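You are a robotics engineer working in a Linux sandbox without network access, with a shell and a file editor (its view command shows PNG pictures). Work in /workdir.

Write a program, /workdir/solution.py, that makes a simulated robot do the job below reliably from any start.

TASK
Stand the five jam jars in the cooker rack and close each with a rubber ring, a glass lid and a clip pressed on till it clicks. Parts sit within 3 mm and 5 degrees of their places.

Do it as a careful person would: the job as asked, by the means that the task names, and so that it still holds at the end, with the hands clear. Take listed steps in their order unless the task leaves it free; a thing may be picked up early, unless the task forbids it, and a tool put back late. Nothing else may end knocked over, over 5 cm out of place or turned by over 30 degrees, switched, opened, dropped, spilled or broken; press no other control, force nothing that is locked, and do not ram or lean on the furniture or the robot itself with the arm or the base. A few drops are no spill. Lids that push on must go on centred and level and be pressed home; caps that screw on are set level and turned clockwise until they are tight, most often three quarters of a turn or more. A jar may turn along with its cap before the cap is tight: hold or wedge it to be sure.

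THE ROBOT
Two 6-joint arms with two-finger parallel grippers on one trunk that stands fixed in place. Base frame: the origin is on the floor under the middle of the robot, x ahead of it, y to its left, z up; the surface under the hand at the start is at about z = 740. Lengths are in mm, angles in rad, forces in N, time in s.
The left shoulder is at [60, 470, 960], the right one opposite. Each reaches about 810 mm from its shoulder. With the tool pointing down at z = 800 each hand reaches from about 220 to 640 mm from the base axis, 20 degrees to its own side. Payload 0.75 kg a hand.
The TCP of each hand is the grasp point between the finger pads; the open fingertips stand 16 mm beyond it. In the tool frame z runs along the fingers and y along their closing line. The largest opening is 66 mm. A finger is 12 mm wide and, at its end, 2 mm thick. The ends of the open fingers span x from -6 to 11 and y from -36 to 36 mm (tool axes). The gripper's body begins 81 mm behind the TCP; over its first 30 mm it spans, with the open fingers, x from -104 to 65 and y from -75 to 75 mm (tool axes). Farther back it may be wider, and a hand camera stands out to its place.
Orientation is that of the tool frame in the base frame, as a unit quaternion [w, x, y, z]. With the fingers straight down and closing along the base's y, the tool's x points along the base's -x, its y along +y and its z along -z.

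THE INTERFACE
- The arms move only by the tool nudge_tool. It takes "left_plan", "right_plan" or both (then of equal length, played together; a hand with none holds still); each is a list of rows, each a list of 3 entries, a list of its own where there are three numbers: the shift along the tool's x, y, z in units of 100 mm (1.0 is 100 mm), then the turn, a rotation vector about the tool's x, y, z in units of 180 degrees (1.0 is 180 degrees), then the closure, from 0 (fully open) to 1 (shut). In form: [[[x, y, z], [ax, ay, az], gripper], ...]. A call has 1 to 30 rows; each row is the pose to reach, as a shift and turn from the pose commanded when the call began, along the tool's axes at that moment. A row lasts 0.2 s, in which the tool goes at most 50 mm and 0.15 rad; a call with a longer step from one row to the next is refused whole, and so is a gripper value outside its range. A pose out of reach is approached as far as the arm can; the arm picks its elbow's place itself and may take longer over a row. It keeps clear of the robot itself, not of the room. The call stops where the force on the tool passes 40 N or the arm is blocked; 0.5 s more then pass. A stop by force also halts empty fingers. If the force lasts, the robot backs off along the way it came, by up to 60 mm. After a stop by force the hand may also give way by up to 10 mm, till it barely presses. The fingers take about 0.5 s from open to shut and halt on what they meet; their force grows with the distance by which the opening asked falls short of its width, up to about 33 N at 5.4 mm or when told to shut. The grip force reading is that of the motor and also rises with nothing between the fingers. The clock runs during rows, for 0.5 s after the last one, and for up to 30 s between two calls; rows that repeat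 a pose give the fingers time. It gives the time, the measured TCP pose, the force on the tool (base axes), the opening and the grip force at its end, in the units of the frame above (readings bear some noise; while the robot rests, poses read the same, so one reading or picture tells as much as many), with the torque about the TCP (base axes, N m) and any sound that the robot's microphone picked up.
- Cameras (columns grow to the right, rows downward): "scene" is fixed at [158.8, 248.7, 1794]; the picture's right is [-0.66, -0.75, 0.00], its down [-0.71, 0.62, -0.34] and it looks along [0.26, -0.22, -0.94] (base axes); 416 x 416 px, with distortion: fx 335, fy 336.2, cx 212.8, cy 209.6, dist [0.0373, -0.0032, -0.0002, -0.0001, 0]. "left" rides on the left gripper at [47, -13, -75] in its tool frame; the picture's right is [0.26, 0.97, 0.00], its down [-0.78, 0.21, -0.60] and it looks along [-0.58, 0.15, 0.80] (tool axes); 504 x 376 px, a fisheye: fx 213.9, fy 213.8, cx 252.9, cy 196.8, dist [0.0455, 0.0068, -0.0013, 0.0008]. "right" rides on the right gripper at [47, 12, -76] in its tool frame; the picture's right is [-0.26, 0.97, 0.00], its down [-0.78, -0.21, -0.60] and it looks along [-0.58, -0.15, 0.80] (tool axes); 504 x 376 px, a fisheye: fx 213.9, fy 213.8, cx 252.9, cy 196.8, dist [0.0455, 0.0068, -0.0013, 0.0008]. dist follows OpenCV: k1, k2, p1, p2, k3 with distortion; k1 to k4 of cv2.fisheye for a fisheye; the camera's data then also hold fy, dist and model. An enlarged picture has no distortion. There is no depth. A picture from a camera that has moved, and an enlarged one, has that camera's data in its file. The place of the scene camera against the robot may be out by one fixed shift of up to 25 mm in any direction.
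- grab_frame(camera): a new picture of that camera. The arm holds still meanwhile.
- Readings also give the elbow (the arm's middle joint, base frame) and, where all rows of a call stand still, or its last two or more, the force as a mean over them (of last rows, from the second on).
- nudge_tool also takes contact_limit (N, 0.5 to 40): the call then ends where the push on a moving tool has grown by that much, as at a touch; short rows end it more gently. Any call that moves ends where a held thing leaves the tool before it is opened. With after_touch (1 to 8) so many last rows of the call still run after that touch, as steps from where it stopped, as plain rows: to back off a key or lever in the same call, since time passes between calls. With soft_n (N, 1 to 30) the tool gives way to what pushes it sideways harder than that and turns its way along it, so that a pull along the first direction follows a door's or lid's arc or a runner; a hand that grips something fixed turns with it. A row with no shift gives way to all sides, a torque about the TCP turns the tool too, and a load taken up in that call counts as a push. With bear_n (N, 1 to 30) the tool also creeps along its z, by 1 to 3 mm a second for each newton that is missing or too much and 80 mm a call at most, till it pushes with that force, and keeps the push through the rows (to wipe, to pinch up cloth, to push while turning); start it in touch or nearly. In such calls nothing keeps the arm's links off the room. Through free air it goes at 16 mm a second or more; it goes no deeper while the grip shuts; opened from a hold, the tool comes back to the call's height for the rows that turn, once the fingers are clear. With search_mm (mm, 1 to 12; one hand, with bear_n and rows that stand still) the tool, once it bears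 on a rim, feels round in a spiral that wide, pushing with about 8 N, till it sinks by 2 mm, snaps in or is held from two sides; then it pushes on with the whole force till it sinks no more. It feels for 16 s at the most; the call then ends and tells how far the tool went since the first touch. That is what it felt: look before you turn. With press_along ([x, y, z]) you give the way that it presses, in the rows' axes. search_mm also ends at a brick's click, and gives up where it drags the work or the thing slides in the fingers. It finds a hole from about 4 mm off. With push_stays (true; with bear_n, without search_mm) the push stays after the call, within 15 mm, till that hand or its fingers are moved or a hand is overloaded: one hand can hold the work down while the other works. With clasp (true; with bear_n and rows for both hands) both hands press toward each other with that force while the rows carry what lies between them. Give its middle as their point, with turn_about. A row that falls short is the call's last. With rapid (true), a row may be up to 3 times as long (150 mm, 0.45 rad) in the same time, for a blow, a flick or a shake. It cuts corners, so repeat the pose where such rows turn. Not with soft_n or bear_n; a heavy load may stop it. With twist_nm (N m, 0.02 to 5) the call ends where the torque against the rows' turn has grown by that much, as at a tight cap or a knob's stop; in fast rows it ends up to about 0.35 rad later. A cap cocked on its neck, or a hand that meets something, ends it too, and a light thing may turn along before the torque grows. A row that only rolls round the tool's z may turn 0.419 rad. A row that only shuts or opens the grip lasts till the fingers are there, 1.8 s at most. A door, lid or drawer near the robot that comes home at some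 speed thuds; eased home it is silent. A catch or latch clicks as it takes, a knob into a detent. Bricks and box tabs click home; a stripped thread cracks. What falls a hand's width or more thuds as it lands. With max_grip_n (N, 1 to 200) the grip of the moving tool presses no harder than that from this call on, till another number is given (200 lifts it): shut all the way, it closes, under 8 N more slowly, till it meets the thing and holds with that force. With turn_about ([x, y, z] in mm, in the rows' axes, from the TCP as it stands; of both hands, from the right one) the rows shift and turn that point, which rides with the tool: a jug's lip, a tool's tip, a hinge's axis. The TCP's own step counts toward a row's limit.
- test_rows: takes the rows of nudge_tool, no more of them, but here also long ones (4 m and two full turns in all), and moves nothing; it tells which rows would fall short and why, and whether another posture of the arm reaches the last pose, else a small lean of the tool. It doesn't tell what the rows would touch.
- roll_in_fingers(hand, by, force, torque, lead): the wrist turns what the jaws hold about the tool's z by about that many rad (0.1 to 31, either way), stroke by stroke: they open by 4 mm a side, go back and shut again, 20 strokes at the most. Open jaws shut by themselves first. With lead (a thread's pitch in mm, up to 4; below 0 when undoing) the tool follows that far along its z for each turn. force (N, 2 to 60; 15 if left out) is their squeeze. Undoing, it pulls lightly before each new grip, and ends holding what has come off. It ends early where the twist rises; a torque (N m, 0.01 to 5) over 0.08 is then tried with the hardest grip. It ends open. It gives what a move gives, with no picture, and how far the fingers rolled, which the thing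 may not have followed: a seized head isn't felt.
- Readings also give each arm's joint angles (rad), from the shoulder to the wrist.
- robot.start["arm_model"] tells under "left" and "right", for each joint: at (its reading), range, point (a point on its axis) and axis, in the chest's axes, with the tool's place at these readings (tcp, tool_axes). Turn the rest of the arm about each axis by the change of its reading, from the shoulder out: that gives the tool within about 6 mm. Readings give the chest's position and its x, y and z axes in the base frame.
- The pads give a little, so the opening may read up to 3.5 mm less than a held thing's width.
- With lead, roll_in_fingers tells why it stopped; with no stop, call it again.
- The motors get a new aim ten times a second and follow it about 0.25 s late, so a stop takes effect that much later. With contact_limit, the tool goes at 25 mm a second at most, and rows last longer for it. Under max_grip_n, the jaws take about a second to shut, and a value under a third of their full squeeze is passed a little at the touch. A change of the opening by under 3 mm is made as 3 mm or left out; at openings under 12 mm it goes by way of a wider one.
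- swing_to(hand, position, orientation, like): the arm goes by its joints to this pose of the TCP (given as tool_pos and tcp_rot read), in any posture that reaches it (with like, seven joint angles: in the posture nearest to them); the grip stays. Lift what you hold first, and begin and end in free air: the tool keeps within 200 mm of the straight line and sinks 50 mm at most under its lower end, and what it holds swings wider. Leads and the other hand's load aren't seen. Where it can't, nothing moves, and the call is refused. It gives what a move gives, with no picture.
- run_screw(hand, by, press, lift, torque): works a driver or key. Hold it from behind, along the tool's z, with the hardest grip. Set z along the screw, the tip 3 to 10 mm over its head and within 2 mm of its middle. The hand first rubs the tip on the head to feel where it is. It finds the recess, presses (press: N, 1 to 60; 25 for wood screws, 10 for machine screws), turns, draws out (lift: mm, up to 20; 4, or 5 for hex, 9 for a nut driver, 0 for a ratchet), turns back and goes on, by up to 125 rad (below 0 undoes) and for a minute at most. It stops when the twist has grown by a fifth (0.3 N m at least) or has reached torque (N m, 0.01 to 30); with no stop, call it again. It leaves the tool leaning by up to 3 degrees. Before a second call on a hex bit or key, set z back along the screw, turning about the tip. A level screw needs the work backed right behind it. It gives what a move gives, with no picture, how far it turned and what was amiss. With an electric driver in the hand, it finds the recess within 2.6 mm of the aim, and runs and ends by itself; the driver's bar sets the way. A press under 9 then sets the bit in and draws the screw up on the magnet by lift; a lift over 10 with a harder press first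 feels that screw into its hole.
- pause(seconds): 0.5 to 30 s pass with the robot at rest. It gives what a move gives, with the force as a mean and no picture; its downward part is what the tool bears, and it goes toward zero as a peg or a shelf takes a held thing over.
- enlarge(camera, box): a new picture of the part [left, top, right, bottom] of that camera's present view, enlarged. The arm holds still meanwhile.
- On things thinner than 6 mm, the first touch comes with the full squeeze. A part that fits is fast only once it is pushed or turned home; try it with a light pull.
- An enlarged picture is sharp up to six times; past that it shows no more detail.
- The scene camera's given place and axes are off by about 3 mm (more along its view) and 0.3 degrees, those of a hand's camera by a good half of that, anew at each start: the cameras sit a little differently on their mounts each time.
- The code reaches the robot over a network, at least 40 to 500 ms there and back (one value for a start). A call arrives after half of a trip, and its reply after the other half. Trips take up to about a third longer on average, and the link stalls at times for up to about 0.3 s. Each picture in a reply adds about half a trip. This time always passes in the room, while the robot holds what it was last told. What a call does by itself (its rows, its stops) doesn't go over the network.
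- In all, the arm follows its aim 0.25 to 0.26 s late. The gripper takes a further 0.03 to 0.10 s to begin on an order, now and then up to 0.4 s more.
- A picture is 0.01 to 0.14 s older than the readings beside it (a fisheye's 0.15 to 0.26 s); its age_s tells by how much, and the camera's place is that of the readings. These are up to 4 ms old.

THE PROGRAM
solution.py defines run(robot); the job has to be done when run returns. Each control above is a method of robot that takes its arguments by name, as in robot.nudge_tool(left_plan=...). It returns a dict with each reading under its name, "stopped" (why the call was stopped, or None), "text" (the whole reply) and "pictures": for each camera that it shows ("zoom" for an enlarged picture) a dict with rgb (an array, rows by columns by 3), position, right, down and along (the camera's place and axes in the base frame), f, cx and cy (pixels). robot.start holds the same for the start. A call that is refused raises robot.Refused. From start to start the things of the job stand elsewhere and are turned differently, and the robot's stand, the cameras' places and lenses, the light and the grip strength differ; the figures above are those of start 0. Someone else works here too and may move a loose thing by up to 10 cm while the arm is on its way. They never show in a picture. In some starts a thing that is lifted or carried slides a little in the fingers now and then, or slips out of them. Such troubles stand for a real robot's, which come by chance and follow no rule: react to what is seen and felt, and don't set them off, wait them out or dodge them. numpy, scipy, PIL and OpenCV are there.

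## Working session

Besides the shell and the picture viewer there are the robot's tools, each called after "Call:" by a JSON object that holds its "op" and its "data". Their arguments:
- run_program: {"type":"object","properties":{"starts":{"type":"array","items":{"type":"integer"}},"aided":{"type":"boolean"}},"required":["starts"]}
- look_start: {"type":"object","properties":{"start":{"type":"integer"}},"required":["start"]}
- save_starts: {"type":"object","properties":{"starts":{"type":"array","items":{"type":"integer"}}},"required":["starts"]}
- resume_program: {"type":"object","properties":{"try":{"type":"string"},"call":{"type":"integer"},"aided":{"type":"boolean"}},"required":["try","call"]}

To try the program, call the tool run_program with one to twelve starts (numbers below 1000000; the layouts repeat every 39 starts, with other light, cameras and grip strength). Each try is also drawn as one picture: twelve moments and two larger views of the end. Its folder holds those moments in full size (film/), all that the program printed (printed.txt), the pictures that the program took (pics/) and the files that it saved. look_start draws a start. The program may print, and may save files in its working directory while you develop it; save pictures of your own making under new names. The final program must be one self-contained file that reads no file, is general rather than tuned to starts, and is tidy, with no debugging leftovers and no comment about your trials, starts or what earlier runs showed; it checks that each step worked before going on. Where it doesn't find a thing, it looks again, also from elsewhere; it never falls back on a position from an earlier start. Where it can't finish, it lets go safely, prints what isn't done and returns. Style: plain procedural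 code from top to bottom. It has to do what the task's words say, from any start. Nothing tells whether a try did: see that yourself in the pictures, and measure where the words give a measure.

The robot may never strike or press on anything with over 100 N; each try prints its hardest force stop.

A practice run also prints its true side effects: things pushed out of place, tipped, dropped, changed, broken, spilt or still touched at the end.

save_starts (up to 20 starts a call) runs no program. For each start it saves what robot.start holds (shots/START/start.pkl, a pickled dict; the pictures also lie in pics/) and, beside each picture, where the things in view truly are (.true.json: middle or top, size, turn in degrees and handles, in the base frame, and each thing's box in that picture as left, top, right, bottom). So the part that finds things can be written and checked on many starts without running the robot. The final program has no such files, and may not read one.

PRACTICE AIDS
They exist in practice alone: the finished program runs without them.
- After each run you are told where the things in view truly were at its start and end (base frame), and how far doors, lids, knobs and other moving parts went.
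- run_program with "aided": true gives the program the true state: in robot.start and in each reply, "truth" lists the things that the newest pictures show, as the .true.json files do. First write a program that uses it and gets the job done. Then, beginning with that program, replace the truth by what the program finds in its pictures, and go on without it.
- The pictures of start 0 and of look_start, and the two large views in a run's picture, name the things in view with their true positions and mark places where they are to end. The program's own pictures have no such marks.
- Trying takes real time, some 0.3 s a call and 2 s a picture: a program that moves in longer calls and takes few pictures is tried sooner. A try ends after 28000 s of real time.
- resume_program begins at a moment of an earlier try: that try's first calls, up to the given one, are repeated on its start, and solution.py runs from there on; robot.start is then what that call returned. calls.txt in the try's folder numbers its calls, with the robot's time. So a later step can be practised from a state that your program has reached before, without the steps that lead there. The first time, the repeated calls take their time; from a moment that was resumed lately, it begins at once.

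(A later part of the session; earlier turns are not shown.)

```bash
cd /workdir; cat src/d_world.py
```

```text
# ---------------------------------------------------------------- what lies where

KINDS = ("jar", "ring", "lid", "clip")
SEAT = {"socket": PLATE, "jar": PLATE, "ring": PLATE + FLANGE, "lid": PLATE + FLANGE + 2, "clip": PLATE + FLANGE + 13.4}
STACK_TOP = (SOCKET_TOP, PLATE + 66, PLATE + 66, PLATE + 73, PLATE + 76)
ARCH_TOP = PLATE + 87
RING_STAND = TABLE + 20.0
OVERHEAD = 895.0
CELL = 5.0
CELLS = plan_grid(np.array([550.0, 100.0, TABLE]), 800, CELL)
NOWHERE = np.zeros(CELLS.shape[:2], bool)
MAP = {"bare": NOWHERE.copy(), "board": NOWHERE, "height": 0.0 * NOWHERE, "room": 0.0 * NOWHERE, "stands": []}
PARTS = []
STACKS = []


def cell_of(points):
    return tuple(np.moveaxis(np.clip(np.round((points - CELLS[0, 0])[..., :2] / CELL).astype(int), 0, len(CELLS) - 1), -1, 0))


def is_on_the_board(part):
    return part["kind"] == "ring" and abs(part["pose"][0][2] - RING_STAND) < 6 and apart(part["pose"][0], RACK["centre"]) > PLATE_RADIUS + 15


def map_large_things():
    """Give a height to what hides much of the table: the rings' board is low, the card behind the rack rises steeply."""
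    solid = cv2.morphologyEx(np.uint8(~MAP["bare"]), cv2.MORPH_OPEN, cv2.getStructuringElement(cv2.MORPH_ELLIPSE, (15, 15)))
    labels = cv2.connectedComponents(solid)[1]
    MAP["stands"] = [part["pose"][0] for part in PARTS if is_on_the_board(part)] or MAP["stands"]
    from_stands = np.min([apart(CELLS, place) for place in MAP["stands"]], 0, initial=np.inf)
    board = (solid > 0) & ((from_stands < 120) | MAP["board"]) & np.isin(labels, [labels[cell_of(place)] for place in MAP["stands"]])
    ahead = CELLS - RACK["centre"]
    card = (solid > 0) & ~board & (ahead[..., 0] > 125) & (abs(ahead[..., 1]) < 380)
    rise = np.minimum(3 * CELL * cv2.distanceTransform(solid, cv2.DIST_L2, 5), 260)
    MAP["height"] = np.maximum(cv2.dilate(card * (TABLE + rise), np.ones((5, 5))), board * (TABLE + 10))
    MAP["room"] = CELL * cv2.distanceTransform(1 - solid, cv2.DIST_L2, 5)
    MAP["board"] = board


def board_has_moved():
    return (MAP["bare"] & (cv2.erode(np.uint8(MAP["board"]), np.ones((3, 3))) > 0)).sum() > 10


def middle_of(part):
    return placed(part["pose"], MIDDLE[part["kind"]])


def remember(kind, pose, quality, seated=False, misfits=0):
    """Note a part, how surely it was seen, whether it sits in its place, and how often it would not go on."""
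    PARTS.append(dict(kind=kind, pose=pose, quality=quality, seated=seated, misfits=misfits))


def forget(part):
    PARTS[:] = [other for other in PARTS if other is not part]


def known(kind):
    """The poses of all parts of a kind that have been noted or are in a stack."""
    return ([part["pose"] for part in PARTS if part["kind"] == kind]
            + [(at_height(stack["place"], SEAT[kind]), rot_z(stack["tab"])) for stack in STACKS if stack["done"] > KINDS.index(kind)])


def is_known(view, kind, pose):
    """Whether a sighting lies in line with a part that is known already."""
    ray = (pose[0] - view["place"]) / np.linalg.norm(pose[0] - view["place"])
    return any(np.linalg.norm(np.cross(other[0] - pose[0], ray)) < 15 for other in known(kind))


def parts_at(stack):
    return [part for part in PARTS if apart(part["pose"][0], stack["place"]) < 35]


def reopen(stack, seated):
    """Count the top part of a stack as loose again."""
    kind = KINDS[stack["done"] - 1]
    stack.update(done=stack["done"] - 1, tries=0, reopened=stack["reopened"] + [kind])
    remember(kind, (at_height(stack["place"], SEAT[kind]), rot_z(stack["tab"])), 2.0, seated)


def rack_cylinders(done):
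    """Upright cylinders round the rack's handles and its stacks with so many parts each, as rows of x, y, radius and top."""
    rows = [(*place[:2], 15, PLATE + 35) for place in on_rack(HANDLES)]
    rows += [(*stack["place"][:2], 29.5, STACK_TOP[count]) for stack, count in zip(STACKS, done)]
    return rows + [(*stack["place"][:2], 18, ARCH_TOP) for stack, count in zip(STACKS, done) if count == len(KINDS)]


def obstacles(without=None):
    """Cylinders round all that stands on the rack and the table, without those at a given place."""
    rows = rack_cylinders([stack["done"] for stack in STACKS]) + [(*place[:2], 27, RING_STAND + 3) for place in MAP["stands"]]
    for part in PARTS:
        points = placed(part["pose"], outline_of(part["kind"], 12)[0])
        rows.append((*middle_of(part)[:2], apart(points, middle_of(part)).max(), points[:, 2].max()))
    return np.array([row for row in np.array(rows) if without is None or apart(row, without) > 10])


def ground_under(points):
    return np.maximum(MAP["height"][cell_of(points)], np.where(apart(points, RACK["centre"]) < PLATE_RADIUS + 3, PLATE, TABLE))


def is_grounded(pose):
    return pose[0][2] < ground_under(pose[0]) + 5


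def hand_points(gap):
    """Points on the fingers and on the gripper's body, in the tool frame."""
    rail = [(x, y, -81) for x in (-25, 25) for y in np.linspace(-75, 75, 7)]
    camera = [(x, y, z) for x, z in ((45, -75), (65, -75), (65, -111), (55, -150)) for y in (-38, -13, 13, 38)]
    block = [(x, y, z) for x, z in ((-55, -81), (-80, -81), (-104, -81), (-104, -111), (-55, -150)) for y in (-30, 0, 30)]
    return np.vstack([finger_points(gap), rail, camera, block])


def clearance(poses, points, cylinders):
    """For each of many tool poses, the least distance of the tool's points from the things on the table."""
    world = poses[0][:, None] + points @ undone(poses[1])
    ground = ground_under(world)
    least = world[..., 2] - ground + 25 * ((ground < RING_STAND) & (world[..., 2] > ground - 3))
    for cylinder in cylinders[apart(cylinders[:, None], poses[0]).min(1) < 220]:
        least = np.minimum(least, np.maximum(apart(world, cylinder) - cylinder[2], world[..., 2] - cylinder[3]))
    return least.min(1)


def overhead(hand, pose):
    """The pose lifted over all that stands on the table, and drawn in a little where the arm is stretched."""
    rise = np.maximum(OVERHEAD - pose[0][..., 2:], 0)
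    outward = (pose[0] - HAND * pose[1][..., 2] - shoulder(hand)) * [1, 1, 0]
    reach = np.linalg.norm(outward, axis=-1, keepdims=True)
    return pose[0] + rise * (UP - np.clip((reach - 540) / 300, 0, 0.15) * outward / reach), pose[1]


def travel(robot, hand, goal, like=None):
    """Rise, swing over everything and come down to a pose; False if the move was stopped."""
    arm = ARM[hand]
    if true_pose(hand)[0][2] < OVERHEAD - 15 and not follow(robot, hand, [overhead(hand, true_pose(hand))], 20):
        return False
    end = joints_to_reach(hand, overhead(hand, goal), joints_to_reach(hand, goal) if like is None else like)
    points = np.vstack([hand_points(66), arm["load"]])
    for rise in np.arange(0, 0.65, 0.1):
        middle = (arm["q"] + end) / 2 + rise * np.array([0, -1, 0.5, 0, 0, 0])
        path = np.vstack([np.linspace(arm["q"], middle, 12), np.linspace(middle, end, 12)])
        room = clearance(tool_at(hand, path.T, arm["faults"]), points, obstacles())
        if room.min() > min(40, room[0] - 3, room[-1] - 3):
            break
    if (rise > 0 and not swing(robot, hand, middle)) or not swing(robot, hand, end):
        return False
    return goal[0][2] > OVERHEAD or follow(robot, hand, [goal], 20)


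def park(robot, hand):
    pose = np.array([260.0, -560.0 * SIDE[hand], 1010.0]), aim(-0.3 * SIDE[hand], 0.1)
    for _ in range(2):
        if not ARM[hand]["parked"]:
            ARM[hand]["parked"] = travel(robot, hand, pose) if STACKS else swing(robot, hand, joints_to_reach(hand, pose))
    return ARM[hand]["parked"]


def make_way_for(robot, hand):
    return park(robot, "left" if hand == "right" else "right")


def look_over(robot, centre, swivel=0.0, aside=0.0, distance=330):
    """A picture of a patch of the table from high above, or from a little aside; None where neither hand gets one."""
    for hand in sorted(SIDE, key=lambda hand: apart(centre, shoulder(hand))):
        pose = vantage(hand, centre + aside, distance, swivel, lean=0.15 if centre[0] < 700 else 0.5, high=0.5)
        if pose is not None and pose[0][2] > OVERHEAD - 15 and make_way_for(robot, hand) and travel(robot, hand, pose):
            return look(robot, hand, circle(centre + 10 * UP, 145))
    return None


def note_parts(view, centre):
    """Add the loose parts that a picture shows; of two sightings at one place the better one counts."""
    for kind, height in (("jar", TABLE), ("lid", TABLE), ("clip", TABLE), ("ring", RING_STAND), ("ring", TABLE)):
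        for quality, pose in spot(view, kind, at_height(centre, height), 170, 6):
            if kind == "ring":
                if (height == TABLE) != (is_table(colours_at(view, circle(pose[0], 8))).mean() > 0.5):
                    continue
                pose = tab_turned(view, pose) or pose
            rivals = [other for other in PARTS if apart(middle_of(other), middle_of(dict(kind=kind, pose=pose))) < 45]
            if (quality > (0.7 if kind == "clip" else 0.6) and apart(pose[0], RACK["centre"]) > PLATE_RADIUS + 15
                    and all(quality > other["quality"] for other in rivals) and (rivals or not is_known(view, kind, pose))):
                for rival in rivals:
                    forget(rival)
                remember(kind, pose, quality)


def note_stray_ring(robot, view, centre):
    """Where a picture shows a ring that is not known, look at it from two more sides and note how it lies."""
    rough, cover = ring_by_colour([view], at_height(centre, TABLE + 45), 160)
    say("stray", cover, rough and rough[0])  #dev
    if cover > 0.3 and MAP["height"][cell_of(rough[0])] < TABLE + 60:
        views = [look_over(robot, at_height(rough[0], TABLE), aside=60 * flat(angle)) for angle in (1.2, -1.2)]
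        pose = locate_ring([*filter(None, views), view], (rough[0], np.eye(3)))
        if pose is not None:
            remember("ring", pose, 1.5)


def sight(robot, hand, kind, near):
    """The pose of a part from an enlarged picture, or None if it is not about where it should be."""
    points = [circle(placed(near, MIDDLE[kind]) + side * HEIGHT[kind] / 2 * UP, 52) for side in (-1, 1)]
    return locate(look(robot, hand, np.vstack(points), 2), kind, near)


def note_upset_part(robot, view, centre, kind):
    """Enlarge what looks like a jar or a clip and belongs to nothing known, and note how it lies."""
    for place in blobs(view, kind, centre, 170)[:6]:
        taken = [middle_of(part) for part in PARTS] + [at_height(stack["place"], PLATE + 30) for stack in STACKS if stack["done"]]
        on_table = MAP["height"][cell_of(place)] < TABLE + 60 and (kind == "jar" or apart(place, RACK["centre"]) > PLATE_RADIUS + 12)
        if missing(kind) > 0 and on_table and all(apart(place, other) > 38 for other in taken):
            pose = sight(robot, view["hand"], kind, (at_height(place, TABLE), np.eye(3)))
            if pose is not None and all(apart(placed(pose, MIDDLE[kind]), other) > 38 for other in taken):
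                remember(kind, pose, 1.5)


def missing(kind):
    """How many parts of a kind are neither in the rack nor seen."""
    return len(STACKS) - len(known(kind))


def patches(shift=0.0):
    """Middles of overlapping patches that cover the table, in an order that keeps the way short."""
    return [np.array([x + shift, y + shift, TABLE]) for k, y in enumerate(range(630, -451, -180)) for x in (330, 520, 710)[::1 - k % 2 * 2]]


def survey(robot, centres, swivel=0.0, wanted=()):
    """Look over these patches, or only till no part of the wanted kinds is missing."""
    for centre in centres:
        if wanted and all(missing(kind) <= 0 for kind in wanted):
            break
        view = look_over(robot, centre, swivel)
        if view is not None:
            MAP["bare"] |= is_table(sample(log_colours(view, 1.5), project(view, CELLS))) & (apart(CELLS, centre) < 260)
            for kind in UPSETS:
                if kind in wanted:
                    note_upset_part(robot, view, centre, kind)
            if "ring" in wanted and missing("ring") > 0:
                note_stray_ring(robot, view, centre)
            note_parts(view, centre)
            if wanted:
                drop_false_parts()


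def drop_false_parts():
    """Forget what lies on the card, and the weakest sightings where there are too many."""
    PARTS[:] = sorted((part for part in PARTS if part["quality"] > 1 or MAP["height"][cell_of(part["pose"][0])] < TABLE + 20), key=lambda part: part["quality"])
    for part in PARTS[:]:
        if missing(part["kind"]) < 0:
            forget(part)


def follow_rack(view):
    """Shift the rack and its stacks to where a picture from above shows its holes, if that is elsewhere."""
    match = match_holes(view, RACK["centre"], 150, RACK["yaw"] + np.radians(np.arange(-36, 36, 4)))
    if match is None:
        return
    holes, seen = match[0] - match[0].mean(0), match[1] - match[1].mean(0)
    yaw = np.arctan2(np.cross(holes, seen)[:, 2].sum(), (holes * seen).sum())
    centre = (match[1] - match[0] @ rot_z(yaw).T).mean(0)
    say("rack seen", centre - RACK["centre"], np.degrees(wrap(yaw - RACK["yaw"])))  #dev
    if apart(centre, RACK["centre"]) + 76 * abs(wrap(yaw - RACK["yaw"])) > 3:
        for stack in STACKS:
            stack.update(place=centre + rot_z(yaw - RACK["yaw"]) @ (stack["place"] - RACK["centre"]), tab=stack["tab"] + yaw - RACK["yaw"])
        RACK.update(centre=centre, yaw=yaw)
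```

```bash
cd /workdir; cat src/e_plan.py
```

```text
# ---------------------------------------------------------------- choosing a hand, a hold and a way

YAWS = np.radians(np.arange(0, 360, 15))
SUMS = (np.arange(24)[:, None] + np.arange(24)) % 24
LEANS = ((8, 0.3), (20, 0.0), (32, 0.2), (43, 0.6), (53, 1.5))
FINGERTIP = np.array([[-1.35, 0, 16], [9, 0, 16]])
HOVER = 45.0
RELAY_COST = 3.0
GRAZING = 30.0
ASTRIDE = np.array([7.0, 0, 0]), rot_y(-np.pi / 2)
TIPPED = {kind: [(height * UP, rot_y(side * angle)) for side in (-1, 1)] for kind, height, angle in (("lid", 42, 2.0), ("clip", 14, 0.9))}
TAB_HOLD = 26.4
RING_DROP = 6.0
ONE_TURN = np.where(YAWS == 0, 0, np.inf)


def lowest_tip(pose):
    return placed(pose, FINGERTIP)[:, 2].min()


def tips_at(point, axes):
    """The tool pose with these axes whose fingertips stand on both sides of a point and reach down to its height."""
    place = point - axes @ [3.85 - 4.1 * np.clip(axes[2, 0] / 0.48, -1, 1), 0, 16]
    return place + (point[2] - lowest_tip((place, axes))) * UP, axes


def new_hold(pose, gap, widths, cost, pinch=None):
    """A tool pose in a part's frame, the opening before and on the part, the cost by turn about the part, and any point pinched."""
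    return dict(pose=pose, gap=gap, widths=widths, cost=cost + 0 * YAWS, pinch=pinch)


def by_the_tab(azimuth, lean, depth, cost):
    """A hold on the edges of a ring's tab, at its root, where it is widest; the inner corners reach this far below it."""
    axes = aim(azimuth, np.radians(lean))
    corner, higher = finger_points(0)[[0, 4] if azimuth else [2, 6]] @ axes.T
    overhang = max(0, (corner[0] - higher[0]) / (higher[2] - corner[2])) * (depth + 2)
    return new_hold((np.array([TAB_HOLD + overhang, 0, -depth]) - corner, axes), 32, (8, 15.5), cost + ONE_TURN)


def pinches(point, wall, widths, cost):
    """Holds on a wall that runs this way through a point; they serve to move a part, not to fit it."""
    return [new_hold(tips_at(point, aim(azimuth, np.radians(lean))), 17, widths, cost + extra, point)
            for azimuth in (wall, wall + np.pi) for lean, extra in LEANS + ((48, 1.0), (60, 2.0), (67, 2.5))]


def holds_of(kind):
    """Glass is taken across from any side. A ring stays round only when held by its tab. A clip is fitted by its legs."""
    if kind == "ring":
        holds = [by_the_tab(np.pi, lean, min(2.7, 8 - 10.35 * np.sin(np.radians(lean))), cost) for lean, cost in LEANS]
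        holds += [by_the_tab(np.pi, lean, 2, 2.0) for lean in (0, -12)]
        holds += [by_the_tab(0.0, lean, 2, 2.0 + cost) for lean, cost in LEANS]
        return holds + pinches(np.array([24.6, 0, -2]), np.pi / 2, (0.5, 10), np.where(np.cos(YAWS) < 0.8, 2.0, np.inf))
    if kind == "clip":
        axes = aim(0.0, np.radians(-40))
        holds = [new_hold((np.array([-6.0, 0, 6]) - axes @ FINGERTIP.mean(0), axes), 66, (58, 64), ONE_TURN)]
        for a, b in ((CLIP_LINE[k], CLIP_LINE[k + 1]) for k in (2, 4, 5, 6, 8)):
            holds += pinches(at_height((a + b) / 2, 7), heading(b - a), (0.5, 4), 0.3 + ONE_TURN)
        return holds
    return [new_hold(tips_at((48 if kind == "jar" else 2) * UP, aim(0.0, np.radians(lean))), 66, (52, 58), cost) for lean, cost in LEANS]


HOLDS = {kind: holds_of(kind) for kind in KINDS}


def tool_for(frames, hold):
    """The tool's pose on a part in this frame, or in each of many; on a part that leans, a pinch stays upright and goes deeper."""
    if hold["pinch"] is not None:
        axes, deeper = rot_z(heading(frames[1][..., 0])), np.minimum(10 * apart(frames[1][..., 2], 0 * UP), 3)
        frames = frames[0] + (frames[1] - axes) @ hold["pinch"] - deeper[..., None] * UP, axes
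    return composed(frames, hold["pose"])


def reach_cost(hand, poses):
    """How awkward it is for the arm to come down to each pose; infinite where it cannot."""
    q = joints_to_reach(hand, poses, rounds=2)
    margin = joint_margin(hand, q)
    for higher in (raised(poses, HOVER), overhead(hand, poses)) if margin.max() > 0 else ():
        there = joints_to_reach(hand, higher, q, rounds=2)
        margin = np.where((joint_margin(hand, there) > 0) & (abs(there - q)[[3, 5]].max(0) < 0.9), margin, -1)
    return np.where(margin > 0, 4.4 * np.exp(-margin / 0.08) + 0.3 * q[3] ** 2 + 0.03 * q[5] ** 2, np.inf)


def strain(holds, frames, cylinders):
    """Costs by hand, hold and frame of having the tool at a part that lies in each of these frames; grazing something is a last resort."""
    poses = [tool_for(frames, hold) for hold in holds]
    room = np.array([clearance(pose, hand_points(hold["gap"]), cylinders) - 2 for pose, hold in zip(poses, holds)])
    poses = tuple(np.concatenate(part) for part in zip(*poses))
    reach = np.array([reach_cost(hand, poses).reshape(room.shape) for hand in SIDE])
    if any(hold["gap"] < 66 for hold in holds):
        reach += 2.0 * (clearance(raised(poses, HOVER), finger_points(66), cylinders).reshape(room.shape) < 3)
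    return reach + np.select([room > 0, room > -5], [4 * np.exp(-abs(room) / 5), GRAZING - 3 * room], np.inf)


def hover_over(pose):
    """The lowest of a few heights over a pose at which the fingers can be wide open."""
    heights = HOVER + np.arange(0, 80, 15)
    room = clearance((pose[0] + np.outer(heights, UP), pose[1]), finger_points(66), obstacles())
    return heights[np.argmax(np.r_[room[:-1], np.inf] > 3)]


def turned_round(pose, turns=YAWS):
    axes = pose[1] @ rot_z(turns)
    return pose[0] + 0 * axes[..., 0], axes


def seat_of(kind, stack):
    """The frames, by yaw, that a part may have on a stack."""
    return composed(turned_round((at_height(stack["place"], SEAT[kind]), np.eye(3))), ASTRIDE if kind == "clip" else LEVEL)


def tab_cost(angle):
    """The cost of a clip whose legs stand square to this angle from a ring's tab."""
    gap = np.degrees(np.arcsin(abs(np.cos(angle))))
    return np.where(gap < 32, np.inf, 0.5 * (gap < 48))


def seat_costs(kind, stack, holds):
    """Costs by hand, hold, the hold's turn about the part, and yaw of putting a part on a stack."""
    cylinders, fitting = obstacles(stack["place"]), [hold for hold in holds if hold["pinch"] is None]
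    costs = np.full((2, len(holds), 24, 24), np.inf)
    costs[:, :len(fitting)] = strain(fitting, seat_of(kind, stack), cylinders)[..., SUMS]
    if kind == "clip":
        costs += tab_cost(YAWS - stack["tab"])
    if kind == "ring":
        for_clip = strain(HOLDS["clip"][:1], seat_of("clip", stack), cylinders)[:, 0, SUMS] + tab_cost(YAWS)[:, None]
        for_clip = np.minimum(for_clip.min(1), 8).sum(0)
        costs += for_clip - for_clip.min()
    return costs


def pick_costs(part, cylinders):
    """Costs by hand, hold and turn of taking a part.

    A ring round a stand or a jar's neck leaves no room for a pinch, and one flat on the ground none for reaching under it.
    """
    holds, pose = HOLDS[part["kind"]], part["pose"]
    necks = MAP["stands"] + [stack["place"] for stack in STACKS if stack["done"] in (1, 2)]
    snug = part["kind"] == "ring" and any(apart(pose[0], neck) < 8 for neck in necks)
    barred = [(snug and hold["pinch"] is not None) or (is_grounded(pose) and lowest_tip(hold["pose"]) < -2.5) for hold in holds]
    frames = turned_round(raised(pose, np.clip(ground_under(pose[0]) - pose[0][2], 0, 5)))
    return strain(holds, frames, cylinders) + [hold["cost"] + (np.inf if no else 0) for hold, no in zip(holds, barred)]


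def free_spots():
    """Places on the bare table near the robot, well clear of everything."""
    spots, cylinders = CELLS[::4, ::4][MAP["room"][::4, ::4] > 44], np.vstack([obstacles(), (*RACK["centre"][:2], PLATE_RADIUS, PLATE)])
    spots = spots[((apart(spots[:, None], cylinders) - cylinders[:, 2]).min(1) > 46) & (spots[:, 0] < 520) & (abs(spots[:, 1]) < 420)]
    chosen = []
    for place in sorted(spots, key=lambda place: abs(place[1]) + 0.5 * abs(place[0] - 330)):
        if all(apart(place, other) > 25 + 2 * len(chosen) for other in chosen):
            chosen.append(place)
    return chosen


def variation(tries, shape):
    """Extra costs that differ from try to try, so that a move that keeps failing gives way to others."""
    return np.random.default_rng(tries).uniform(0, max(0, tries - 3), shape)


def cheapest(parts, picks, ends, tries=0):
    """The cheapest move of one of the parts to one of the ends, each given as (costs, frames, stack)."""
    totals = np.array(picks)[:, None] + np.array([costs.min(-1) for costs, _, _ in ends])
    totals += variation(tries, (len(parts), 1) + totals.shape[2:4] + (1,))
    p, e, h, f, o = np.unravel_index(totals.argmin(), totals.shape)
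    (costs, frames, stack), kind = ends[e], parts[p]["kind"]
    y = costs[h, f, o].argmin()
    return dict(cost=totals.min(), part=parts[p], kind=kind, hand=list(SIDE)[h], hold=HOLDS[kind][f], turn=YAWS[o],
                stack=stack, end=(frames[0][y], frames[1][y]))


def plan_move(parts, stack, directly=True):
    """The next move that brings one of the parts to a stack: directly, or to a place from where that goes well.

    Such a place is a free spot on the table or, for a ring, another open jar.
    """
    kind = parts[0]["kind"]
    holds = HOLDS[kind]
    picks = [pick_costs(part, obstacles(middle_of(part))) for part in parts]
    seat = seat_costs(kind, stack, holds)
    ends = [(seat if directly else seat + np.inf, seat_of(kind, stack), stack)]
    onward = (seat.min(-1) + [hold["cost"] for hold in holds])[..., None]
    if max(onward.min(), np.min(picks)) < np.inf and cheapest(parts, picks, ends)["cost"] > RELAY_COST + np.min(picks) + onward.min():
        relays = []
        for place in free_spots():
            lying, dropped = (turned_round((place + height * UP, np.eye(3))) for height in (0, RING_DROP))
            there = strain(holds, lying, obstacles())[..., SUMS]
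            relays.append((strain(holds, dropped, obstacles())[..., SUMS], there, dropped, None) if kind == "ring" else (there, there, lying, None))
        for jar in STACKS if kind == "ring" else ():
            if jar["done"] == 1 and jar is not stack and not parts_at(jar):
                there = seat_costs(kind, jar, holds)
                relays.append((there, there, seat_of(kind, jar), jar))
        for putting, taking, frames, jar in relays:
            worth = np.minimum((taking + onward).min((0, 1, 2)), onward.min() + 12)
            ends.append((putting + worth + RELAY_COST, frames, jar))
    move = cheapest(parts, picks, ends, stack["tries"])
    return move if move["cost"] < np.inf else None


def upset_holds(kind, upset):
    """Holds on a part that lies the wrong way: glass is taken across, a clip by the edges of its arch or a leg, whichever is up."""
    azimuths, gap, widths = np.radians([0, 180]), 66, (42, 58)
    points = placed(upset, [57 * UP, 30 * UP, 13 * UP]) - 9 * UP if kind == "jar" else [2 * UP]
    if kind == "clip":
        azimuths, gap, widths = np.radians([60, 90, 120, 240, 270, 300]), 32, (0.5, 22)
        points = placed(upset, [[12.5, 0, 7], [-18, 29.4, 7], [-18, -29.4, 7]]) - 7 * UP
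        points = points[points[:, 2] > points[:, 2].max() - 2]
    return [new_hold(composed(inverted(upset), tips_at(point, aim(azimuth, lean))), gap, widths, 2 * abs(np.sin(2 * azimuth)))
            for point in points for azimuth in azimuths for lean in np.radians(np.arange(-50, 61, 10))]


def plan_righting(part, tries):
    """The move that rights a part on a free spot: a jar is stood up; a clip or a lid is tipped past its edge and let go.

    A jar that the arm cannot stand up at once is laid there, turned so that it can.
    """
    kind = part["kind"]
    turns = {"jar": np.array([0, -0.25, 0.25, -0.5, 0.5]), "lid": YAWS, "clip": YAWS[:1]}[kind]
    upset = max(UPSETS.get(kind, [LEVEL]), key=lambda upset: upset[1][2] @ part["pose"][1][2])
    holds, ends = upset_holds(kind, upset), []
    picks = strain(holds, turned_round(part["pose"], turns), obstacles(middle_of(part))) + 4 * abs(turns) * (kind == "jar")
    picks += [hold["cost"][:1] for hold in holds] + variation(tries, picks.shape[:2] + (1,))
    easiest = np.argsort(picks.min((0, 2)))[:66]
    holds, picks = [holds[k] for k in easiest], picks[:, easiest]
    for place in free_spots():
        for righted in [composed(tipped, upset) for tipped in TIPPED[kind]] if kind in TIPPED else [LEVEL]:
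            frames = composed(turned_round((place, np.eye(3))), righted)
            ends.append((strain(holds, frames, obstacles()), frames))
        if kind == "jar":
            frames = composed(turned_round((place, np.eye(3))), upset)
            costs = strain(holds, frames, obstacles())
            ends.append((costs + (costs + ends[-1][0].min(2, keepdims=True)).min((0, 1)) + RELAY_COST, frames))
    totals = np.array([picks[..., None] + costs[:, :, None] for costs, _ in ends])
    if not np.isfinite(totals).any():
        return None
    e, h, f, o, y = np.unravel_index(totals.argmin(), totals.shape)
    return dict(cost=totals.min(), part=part, kind=kind, hand=list(SIDE)[h], hold=holds[f], turn=turns[o], stack=None,
                end=turned_round((ends[e][1][0][y], ends[e][1][1][y]), -turns[o]))


def in_the_racks_lee(part):
    """Whether a part will be much harder to take once the rack is full."""
    empty, full = (np.array(rack_cylinders([count] * len(STACKS))) for count in (0, len(KINDS)))
    return pick_costs(part, full).min() > pick_costs(part, empty).min() + RELAY_COST
```

```bash
cd /workdir; cat src/f_job.py
```

```text
# ---------------------------------------------------------------- taking and putting

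UNDER = {"jar": "socket", "ring": "jar", "lid": "ring", "clip": "lid"}
ENTRY = {"jar": 19, "ring": 20, "lid": 8, "clip": 29}
STIFFNESS = np.array([330, 330, 330, 100, 140, 40])
PADS = FINGERTIP.mean(0) - 4 * UP, np.eye(3)
SLIDES = [np.array([x, 0, z, 0, pitch, 0]) for x in (0, -4, 4) for z in (0, 5) for pitch in (0, -0.25, 0.25)]
TAB_TAPER = 0.4
TAB_GAP = 12.6 + TAB_TAPER * (27.1 - TAB_HOLD)


def angle_between(a, b):
    return np.linalg.norm(turn_vector(a[1] @ b[1].T))


def in_hand(view, move, held):
    """A held part's pose in the tool frame as the picture shows it, or None; it may have slid or swung between the pads.

    The fingers hide most of a ring, but their opening tells where on its tapered tab they are; it levels itself on the jar.
    """
    kind, hand = move["kind"], move["hand"]
    if kind == "ring":
        held = composed(held, (np.array([(ARM[hand]["gap"] - move["grip"]) / TAB_TAPER, 0, 0]), np.eye(3)))
        move["grip"] = ARM[hand]["gap"]
    tool, between, fits = tool_of(view, hand), composed(inverted(PADS), held), []
    points, along = solid_outline(kind, placed(inverted(composed(tool, held)), view["place"]))
    outline, pads = (placed(between, points), along @ between[1].T), composed(tool, PADS)
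    for slide in SLIDES[:1] if kind == "ring" else SLIDES:
        spread = [2, 1.5, 0.5, 0.02, 0.02, 0.04] if kind == "ring" else [2.5, 2, 2.5, 0.02, 0.12 if fits else 0.03, 0.04]
        pose, quality = fit_outline(view, outline, moved(pads, slide), spread)
        fits.append((quality - 0.008 * np.linalg.norm(pose[0] - pads[0]) - 0.1 * angle_between(pose, pads) - 0.04 * bool(fits), pose))
    score, pose = max(fits, key=lambda fit: fit[0])
    note(view, "held" if pose is fits[0][1] else "HELD WIDE", kind, composed(pose, between), score, composed(tool, held))  #dev
    if score < 0.3:
        return held if kind == "ring" else None
    return composed(inverted(tool), composed(pose, between))


def is_gripping(move):
    low, high = move["hold"]["widths"]
    return low < ARM[move["hand"]]["gap"] < high


def rise(robot, hand, height):
    return true_pose(hand)[0][2] > OVERHEAD - 30 or follow(robot, hand, [raised(true_pose(hand), height)], 8)


def ease_off(robot, hand):
    """Take the command back to where the hand is, so that it no longer bears on anything."""
    arm = ARM[hand]
    rest = tool_at(hand, arm["q"] + lag_for(hand, arm["q"], 0))
    send(robot, hand, [blend(arm["sent"], rest, part) for part in (0.35, 0.7, 1, 1)])


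def let_go(robot, move):
    """Open the fingers, lift them clear and open them all the way."""
    hand = move["hand"]
    set_gap(robot, hand, move["hold"]["gap"])
    ARM[hand]["load"] = np.zeros((0, 3))
    rise(robot, hand, hover_over(true_pose(hand)))
    if move["hold"]["gap"] < 66:
        set_gap(robot, hand, 66)


def take(robot, move):
    """Shut the fingers on a part; gives its pose in the tool frame, or None with the hand open and clear."""
    hand, kind, part, hold = move["hand"], move["kind"], move["part"], move["hold"]
    planned = tool_for(turned_round(part["pose"], move["turn"]), hold)
    if not (make_way_for(robot, hand) and travel(robot, hand, raised(planned, hover_over(planned)), joints_to_reach(hand, planned))):
        return None
    forget(part)
    pose = sight(robot, hand, kind, part["pose"])
    if pose is None:
        return None
    part.update(pose=pose, quality=2.0, seated=move["stack"] is not None and kind != "clip" and is_seated(kind, pose, move["end"]))
    PARTS.append(part)
    goal = tool_for(turned_round(pose, move["turn"]), hold)
    if part["seated"] or apart(goal[0], planned[0]) > 10 or angle_between(goal, planned) > 0.25:
        return None
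    if hold["gap"] < 66:
        set_gap(robot, hand, hold["gap"])
    entry = np.clip(pose[0][2] + min(HEIGHT[kind], FLANGE) + 3 - lowest_tip(goal), 7, 22)
    if lower(robot, hand, goal, entry, FINGERTIP.mean(0)) or (hold["pinch"] is not None and np.linalg.norm(true_pose(hand)[0] - goal[0]) < 9):
        if apart(true_pose(hand)[0], goal[0]) > 2.5:
            follow(robot, hand, [goal], 4, touching=True)
        if ARM[hand]["force"][2] > 15:
            ease_off(robot, hand)
        set_gap(robot, hand, 0)
        farther_out = (placed(true_pose(hand), PADS[0]) - placed(goal, PADS[0])) @ pose[1][:, 0]
        move["grip"] = ARM[hand]["gap"] if is_grounded(pose) else TAB_GAP - TAB_TAPER * farther_out
        forget(part)
        say("grip", kind, ARM[hand]["gap"], "miss", true_pose(hand)[0] - goal[0], "F", ARM[hand]["force"], move["grip"])  #dev
        if is_gripping(move):
            return composed(inverted(true_pose(hand)), pose)
    say("NOT GRIPPED", true_pose(hand)[0] - goal[0], "F", ARM[hand]["force"])  #dev
    let_go(robot, move)
    return None


def has_snapped():
    return any("snap" in sound or "click" in sound for sound in HEARD)


def press(robot, hand, point):
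    """Push straight down through a point of the tool, harder and harder till something snaps; then ease off."""
    arm = ARM[hand]
    heights = composed(tool_at(hand, arm["q"][:, None] + 1e-4 * np.eye(6, 7), arm["faults"]), (point, np.eye(3)))[0][:, 2]
    torques = (heights[6] - heights[:6]) / 0.1
    start = joints_for(hand, arm["sent"], arm["q"])
    p0 = true_pose(hand)  #dev
    for force in range(6, 48, 4):
        if has_snapped() or send(robot, hand, [tool_at(hand, start + force * torques / STIFFNESS)] * 3)["stopped"]:
            break
        if has_snapped() or force > 40: say("press", force, "F", arm["force"], "moved", placed(true_pose(hand), point) - placed(p0, point), np.degrees(angle_between(p0, true_pose(hand))), HEARD)  #dev
    ease_off(robot, hand)
    return has_snapped()


def come_over(robot, move, goal, height):
    """Carry the held part to this height over a pose of the tool; False if it is no longer in the fingers as it was taken."""
    hand = move["hand"]
    return is_gripping(move) and travel(robot, hand, raised(goal, height), joints_to_reach(hand, goal)) and is_gripping(move)


def fit_on(robot, move, held):
    """Bring a held part down on its stack, and press a clip home; gives the part's pose there, or None.

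    Where it will not go on, or the part that it needs does not show under it, that part is in doubt.
    """
    hand, kind, stack, end = move["hand"], move["kind"], move["stack"], move["end"]
    below = at_height(stack["place"], SEAT[UNDER[kind]]), np.eye(3)
    unproven = kind != "jar" and UNDER[kind] not in stack["reopened"]
    for _ in range(3):
        if not come_over(robot, move, composed(end, inverted(held)), ENTRY[kind] + 27):
            return None
        points = placed(composed(true_pose(hand), held), outline_of(kind)[0])
        view = look(robot, hand, np.vstack([points, placed(below, outline_of(UNDER[kind])[0])]), 20)
        held, before = in_hand(view, move, held), held
        seen, quality = fit_outline(view, outline_of(UNDER[kind]), below, [4, 4, 1.5 * (kind in ("lid", "clip")), 0, 0, 0])
        note(view, "under", UNDER[kind], seen, quality, below)  #dev
        if unproven and (rubber_share(view, seen) < 0.2 if kind == "lid" else kind == "clip" and not has_colour(view, "lid", seen)):
            say("GONE")  #dev
            break
        if held is None or quality < 0.3:
            return None
        if angle_between(held, before) > 0.1:
            costs = seat_costs(kind, stack, [dict(move["hold"], pose=inverted(held))])[list(SIDE).index(hand), 0, 0]
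            if costs.min() == np.inf:
                return None
            end = tuple(part[costs.argmin()] for part in seat_of(kind, stack))
            continue
        there = end[0] + seen[0] - below[0], end[1]
        goal = raised(composed(there, inverted(held)), 1.5 if kind == "ring" else -1.0)
        point = placed(held, [-15, 0, 7] if kind == "clip" else 0 * UP)
        HEARD.clear()
        down = lower(robot, hand, goal, ENTRY[kind], point)
        say("down", down, "miss", placed(true_pose(hand), point) - placed(goal, point), "F", ARM[hand]["force"], ARM[hand]["gap"])  #dev
        if down and (kind != "clip" or press(robot, hand, point)):
            return there
        move["part"]["misfits"] += 1
        rise(robot, hand, 32)
    if unproven:
        reopen(stack, seated=False)
    return None


def set_down(robot, move, goal):
    """Lower a held part to where it can rest; one that has slid down or hangs in a pinch gets there earlier."""
    hand = move["hand"]
    if not travel(robot, hand, raised(goal, HOVER), joints_to_reach(hand, goal)):
        return False
    lower(robot, hand, goal, 12, FINGERTIP.mean(0))
    return ARM[hand]["gap"] > 0.4 and (move["hold"]["pinch"] is not None or true_pose(hand)[0][2] < goal[0][2] + 20)


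def clip_in_place(robot, hand, end):
    """Whether a picture shows a clip astride the lid as planned."""
    view = look(robot, hand, placed(end, outline_of("clip")[0]), 35)
    pose, quality = fit_part(view, "clip", end, [3, 3, 3, 0.1, 0.1, 0.1])
    note(view, "left", "clip", pose, quality, end)  #dev
    return quality > 0.65 and np.linalg.norm(pose[0] - end[0]) < 6


def is_seated(kind, pose, end):
    return abs(pose[0][2] - end[0][2]) < 2.5 and apart(pose[0], end[0]) < (6 if kind == "jar" else 3.5) and pose[1][2, 2] > np.cos(0.07)


def carry_out(robot, move):
    """Make one move and look at the result; False if it did not work. A part that will not go on is put back."""
    hand, kind, part, stack = move["hand"], move["kind"], move["part"], move["stack"]
    TAG[0] = kind  #dev
    say("MOVE", kind, hand, round(np.degrees(np.arcsin(-move["hold"]["pose"][1][2, 0]))), move["hold"]["gap"], move["cost"], move["part"]["pose"][0], "->", move["end"][0], "seat" if stack else "relay")  #dev
    held = take(robot, move)
    if held is None:
        return False
    taken_at, end = true_pose(hand), None
    ARM[hand]["load"] = placed(held, circle(0 * UP, 34, 8))
    rise(robot, hand, 32)
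    if stack:
        end = fit_on(robot, move, held)
    elif is_gripping(move) and set_down(robot, move, tool_for(turned_round(move["end"], move["turn"]), move["hold"])):
        end = move["end"]
    worked = end is not None
    if not worked: say("PUT FAILED", ARM[hand]["gap"])  #dev
    if not worked and ARM[hand]["gap"] > 0.4 and set_down(robot, move, taken_at):
        end = part["pose"]
    let_go(robot, move)
    if end is None:
        return False
    snapped = worked and kind == "clip" and stack is not None
    if snapped:
        pose = end if clip_in_place(robot, hand, end) else None
    else:
        pose = sight(robot, hand, kind, end)
    if pose is not None:
        seated = snapped or (worked and kind != "clip" and is_seated(kind, pose, end))
        if worked:
            part["misfits"] = part["misfits"] + (not seated) if stack else 0
        remember(kind, pose, 2.0, seated, part["misfits"])
    return worked and pose is not None


# ---------------------------------------------------------------- the job

MOST_TRIES = 9


def get_bearings(robot):
    """Find the rack and learn on it how both arms and their fingers differ from their readings."""
    park(robot, "right")
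    park(robot, "left")
    first = find_rack(robot)
    if first is None:
        return False
    for hand in sorted(SIDE, key=lambda hand: hand != first):
        calibrated = calibrate(robot, hand)
        park(robot, hand)
        say("calibrated", hand, len(ARM[hand]["located"]))  #dev
        if not calibrated:
            return False
        ARM[hand]["balance"] = white_balance(ARM[hand]["views"])
        measure_fingers(robot, hand)
    find_handles(ARM["left"]["views"] + ARM["right"]["views"])
    STACKS[:] = [dict(place=place, done=0, tab=0.0, tries=0, reopened=[]) for place in on_rack(SOCKETS)]
    return True


def search(robot, kinds, near):
    """Go over the table from new vantages, the nearest first, for as long as a part of these kinds is missing."""
    for shift, swivel in ((80, 0.5), (0, 0.0), (-60, -0.5)):
        survey(robot, sorted(patches(shift), key=lambda centre: apart(centre, near) // 200), swivel, kinds)


def map_table(robot):
    """Look over the whole table, and note afresh where the card, the board and the rings on it are."""
    TAG[0] = "survey"  #dev
    MAP["bare"][:] = False
    PARTS[:] = [part for part in PARTS if not is_on_the_board(part)]
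    survey(robot, patches())
    map_large_things()
    drop_false_parts()
    say("missing", [missing(kind) for kind in KINDS], RACK)  #dev
    search(robot, KINDS, RACK["centre"])
    map_large_things()


def look_into_rack(robot, kind):
    """See whether the rack has shifted, and whether a missing part is on a stack or between them; glass shows only from close by."""
    view = look_over(robot, RACK["centre"])
    if view is None:
        return
    follow_rack(view)
    if kind == "ring" and missing(kind) > 0:
        note_stray_ring(robot, view, RACK["centre"])
    for stack in STACKS:
        if kind != "clip" and missing(kind) > 0 and stack["done"] == KINDS.index(kind) and not parts_at(stack):
            seat = at_height(stack["place"], SEAT[kind]), np.eye(3)
            pose = locate(view, kind, seat)
            if pose is not None and pose[0][2] > SEAT[kind] - 4 and not is_upset(kind, pose):
                remember(kind, pose, 1.0, is_seated(kind, pose, seat))
    for swivel in (0.0, 0.9, -0.9) if kind in ("lid", "clip") else ():
        view = look_over(robot, RACK["centre"], swivel, distance=230) if missing(kind) > 0 else None
        for _, near in spot(vivid(view), kind, RACK["centre"], PLATE_RADIUS) if view else ():
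            pose = sight(robot, view["hand"], kind, near) if missing(kind) > 0 and not is_known(view, kind, near) else None
            if pose is not None:
                remember(kind, pose, 1.0)


def look_again(robot, kind, places):
    """After a move has failed: look at these places and the rack, and then farther afield for a part that is lost."""
    TAG[0] = "again"  #dev
    places = [at_height(place, TABLE) for place in places]
    survey(robot, places[:1] + [place for place in places if apart(place, places[0]) > 100], 0.0, [kind])
    look_into_rack(robot, kind)
    search(robot, [kind], places[-1])


def seek_afresh(robot, kind, parts, place):
    for part in parts:
        forget(part)
    look_again(robot, kind, [part["pose"][0] for part in parts] or [place])


def attempt(robot, move):
    if not carry_out(robot, move):
        look_again(robot, move["kind"], [move["part"]["pose"][0], true_pose(move["hand"])[0]])


def is_wrong_way_up(part):
    """A lid on its back looks much as it should, but will not go on."""
    return part["misfits"] >= 3 if part["kind"] == "lid" else is_upset(part["kind"], part["pose"])


def next_move(parts, stack, directly=True):
    """A move that rights one of the parts or, if there is none or it keeps failing, one that brings a part toward a stack."""
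    upright = [part for part in parts if not is_wrong_way_up(part)]
    move = plan_move(upright, stack, directly) if upright else None
    if move is not None and stack["tries"] > 3:
        return move
    return next(filter(None, (plan_righting(part, stack["tries"]) for part in parts if is_wrong_way_up(part))), move)


def count_seated(stack):
    """Enter in a stack the next part, if it was seen to sit there."""
    kind = KINDS[stack["done"]]
    for part in parts_at(stack):
        if part["seated"] and part["kind"] == kind:
            forget(part)
            stack.update(done=stack["done"] + 1, tries=0, place=at_height(part["pose"][0], PLATE) if kind != "clip" else stack["place"])
            if kind == "ring":
                stack["tab"] = heading(part["pose"][1][:, 0])
            return True
    return False


def loose(kind, stack=None):
    """The parts of a kind that are on a stack or, with no stack given, low in the rack."""
    if stack:
        return [part for part in PARTS if part["kind"] == kind and np.linalg.norm(part["pose"][0] - at_height(stack["place"], SEAT[kind])) < 20]
    return [part for part in PARTS if part["kind"] == kind and is_sunk(part["pose"][0]) and not part["seated"]]


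def move_out(robot, kind, stack, source=None):
    """Lay aside the loose parts of a kind, if the hand can reach them without grazing anything; False if one stays."""
    for _ in range(3):
        move = next_move(loose(kind, source), stack, directly=False)
        if move is not None and move["cost"] < GRAZING:
            attempt(robot, move)
    return not loose(kind, source)


def hindrance(stack, part):
    """How much stands between the hand and a part once this stack is gone, and how far off the stack is."""
    others = np.array([row for row in obstacles(middle_of(part)) if apart(row, stack["place"]) > 10])
    return min(pick_costs(part, others).min(), GRAZING) + apart(stack["place"], middle_of(part)) / 20


def take_down(robot, stack):
    """Lay the parts of a stack aside, from the top; False if one of them stays."""
    count_seated(stack)
    for kind in KINDS[stack["done"] - 1::-1]:
        reopen(stack, seated=True)
        if not move_out(robot, kind, stack, stack):
            return False
    return True


def dig_out(robot, kind):
    """Get a part out from between the stacks by taking them down, one after another, till it can be reached."""
    barred = []
    while sunk := loose(kind):
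        standing = [k for k, stack in enumerate(STACKS) if 0 < stack["done"] < len(KINDS) and len(stack["reopened"]) < 9 and k not in barred
                    and all(part["seated"] or is_sunk(part["pose"][0]) for part in parts_at(stack))]
        if not standing:
            return
        k = min(standing, key=lambda k: hindrance(STACKS[k], sunk[0]))
        say("DIG", kind, sunk[0]["pose"][0], STACKS[k])  #dev
        if not take_down(robot, STACKS[k]):
            count_seated(STACKS[k])
            barred.append(k)
            continue
        barred.clear()
        if sunk[0]["pose"][1][2, 2] < 0.9:
            seek_afresh(robot, kind, sunk, RACK["centre"])
        move_out(robot, kind, STACKS[k])


def work_on(robot, stack):
    """Take one step toward the next part of a stack; one that lies astray in the rack is used first."""
    if count_seated(stack):
        return
    kind = KINDS[stack["done"]]
    stack["tries"] += 1
    if board_has_moved():
        say("BOARD MOVED")  #dev
        return map_table(robot)
    parts = [part for part in parts_at(stack) if part["kind"] == kind] or [part for part in PARTS if part["kind"] == kind]
    strays = [part for part in parts if not part["seated"] and apart(part["pose"][0], RACK["centre"]) < PLATE_RADIUS + 10]
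    move = next_move(strays, stack)
    if loose(kind) and stack["tries"] < 5 and (move is None or move["cost"] > GRAZING or stack["tries"] == 4):
        stack["tries"] = 4
        return dig_out(robot, kind)
    move = move or next_move(parts, stack)
    if move is not None:
        return attempt(robot, move)
    say("NO MOVE", kind, [part["pose"][0] for part in parts])  #dev
    seek_afresh(robot, kind, parts, stack["place"])
    stack["tries"] += MOST_TRIES // 2 if any(part["kind"] == kind for part in PARTS) else MOST_TRIES


def precedence(stack):
    """All jars, then all rings, lids and clips; each time first the stack that the others would be in the way of."""
    return stack["done"], (1, -1, -1, 0)[stack["done"]] * stack["place"][1] - stack["place"][0]


def fill_rack(robot):
    """Clear the rack's surroundings, then build the stacks; one that was given up gets a second round at the end."""
    for part in PARTS[:]:
        move = plan_move([part], STACKS[0], directly=False) if in_the_racks_lee(part) else None
        if move is not None:
            attempt(robot, move)
    for _ in range(2):
        while unfinished := [stack for stack in STACKS if stack["done"] < len(KINDS) and stack["tries"] < MOST_TRIES]:
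            if len({stack["done"] for stack in STACKS}) == 1 and not any(stack["tries"] for stack in STACKS): keep()  #dev
            work_on(robot, min(unfinished, key=precedence))
        for stack in STACKS:
            stack["tries"] = 0


def run(robot):
    set_up_arms(robot)
    if get_bearings(robot):
        map_table(robot)
        keep()  #dev
        fill_rack(robot)
    else:
        print("Not done: the cooker rack could not be found and measured, so nothing was moved.")
    for hand in SIDE:
        park(robot, hand)
    for stack in STACKS:
        if stack["done"] < len(KINDS):
            print("Not done: the place near x %.0f, y %.0f lacks its %s." % (*stack["place"][:2], ", ".join(KINDS[stack["done"]:])))
```

```bash
cd /workdir; cp -r src src_old7; cat t45.py; cat st2.sh; cat ed.py; ls runs | tail -30
```

```text
# planner only: whole job with perfect execution, with the rack shifted and turned
import sys,time
from sol import *
from t14 import state
np.set_printoptions(precision=0,suppress=True,linewidth=200)
for d in sys.argv[2:]:
    state('runs/'+d); rng=np.random.default_rng(int(sys.argv[1])); t=time.time()
    if int(sys.argv[1]):
        RACK['centre']=RACK['centre']+np.r_[rng.uniform(-10,25),rng.uniform(-25,25),0]; RACK['yaw']+=rng.uniform(-.35,.35)
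        for s,p in zip(STACKS,on_rack(SOCKETS)): s['place']=p
    out=[]
    def do(m):
        forget(m['part']); end=m['end'] if m['kind']=='clip' or m['kind']=='ring' else (m['end'][0],np.eye(3)); out.append(f"{m['kind'][0]}{'' if m['stack'] else '~'}{m['cost']:.0f}"); return end
    for part in PARTS[:]:
        m=plan_move([part],STACKS[0],directly=False) if in_the_racks_lee(part) else None
        if m: remember(m['kind'],do(m),2)
    while un:=[s for s in STACKS if s['done']<4 and s['tries']<9]:
        s=min(un,key=precedence); kind=KINDS[s['done']]; here=[p for p in parts_at(s) if p['kind']==kind]
        if here:
            forget(here[0]); s.update(done=s['done']+1,tries=0)
            if kind=='ring': s['tab']=heading(here[0]['pose'][1][:,0])
            continue
        s['tries']+=1; m=plan_move([p for p in PARTS if p['kind']==kind],s)
        if m is None: out.append('NOMOVE'); s['tries']=9
        else: remember(kind,do(m),2)
    print(d,RACK['centre'][:2],[s['done'] for s in STACKS],' '.join(out),round(time.time()-t),flush=True)
#!/bin/bash
for d in runs/$1_start*; do echo -n "== ${d:5} "; grep -E "DIG|INJECT|NOT GRIP|STOP|NO MOVE|down False|Error|DONE|BOARD|GONE" $d/out.txt | sed 's/DIG \([a-z]*\).*/DIG-\1/; s/NOT GRIPPED.*/NG/; s/INJECT \([a-z]*\).*/I/; s/STOP.*held thing.*/SLIP/; s/STOP.*force.*/FORCE/; s/down False.*/DF/; s/NO MOVE \([a-z]*\).*/NM-\1/; s/^\[\([0-9]*\)\] /\1:/' | tr '\n' ' ' | cut -c1-700; echo; done
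def sub(f,a,b):
    f='/workdir/src/'+f+'.py'; s=open(f).read(); assert s.count(a)==1,(f,a,s.count(a)); open(f,'w').write(s.replace(a,b))
def between(f,a,b,new):
    f='/workdir/src/'+f+'.py'; s=open(f).read(); i=s.index(a); j=s.index(b,i) if b else len(s); open(f,'w').write(s[:i]+new+s[j:])
037_start91
037_start96
038_start120
038_start121
038_start122
038_start125
038_start130
038_start135
038_start157
038_start197
039_start123
039_start124
039_start126
039_start128
039_start129
039_start131
039_start132
039_start133
040_start160
040_start161
040_start162
040_start163
040_start164
040_start165
041_start166
041_start167
041_start168
041_start169
041_start170
041_start171
```

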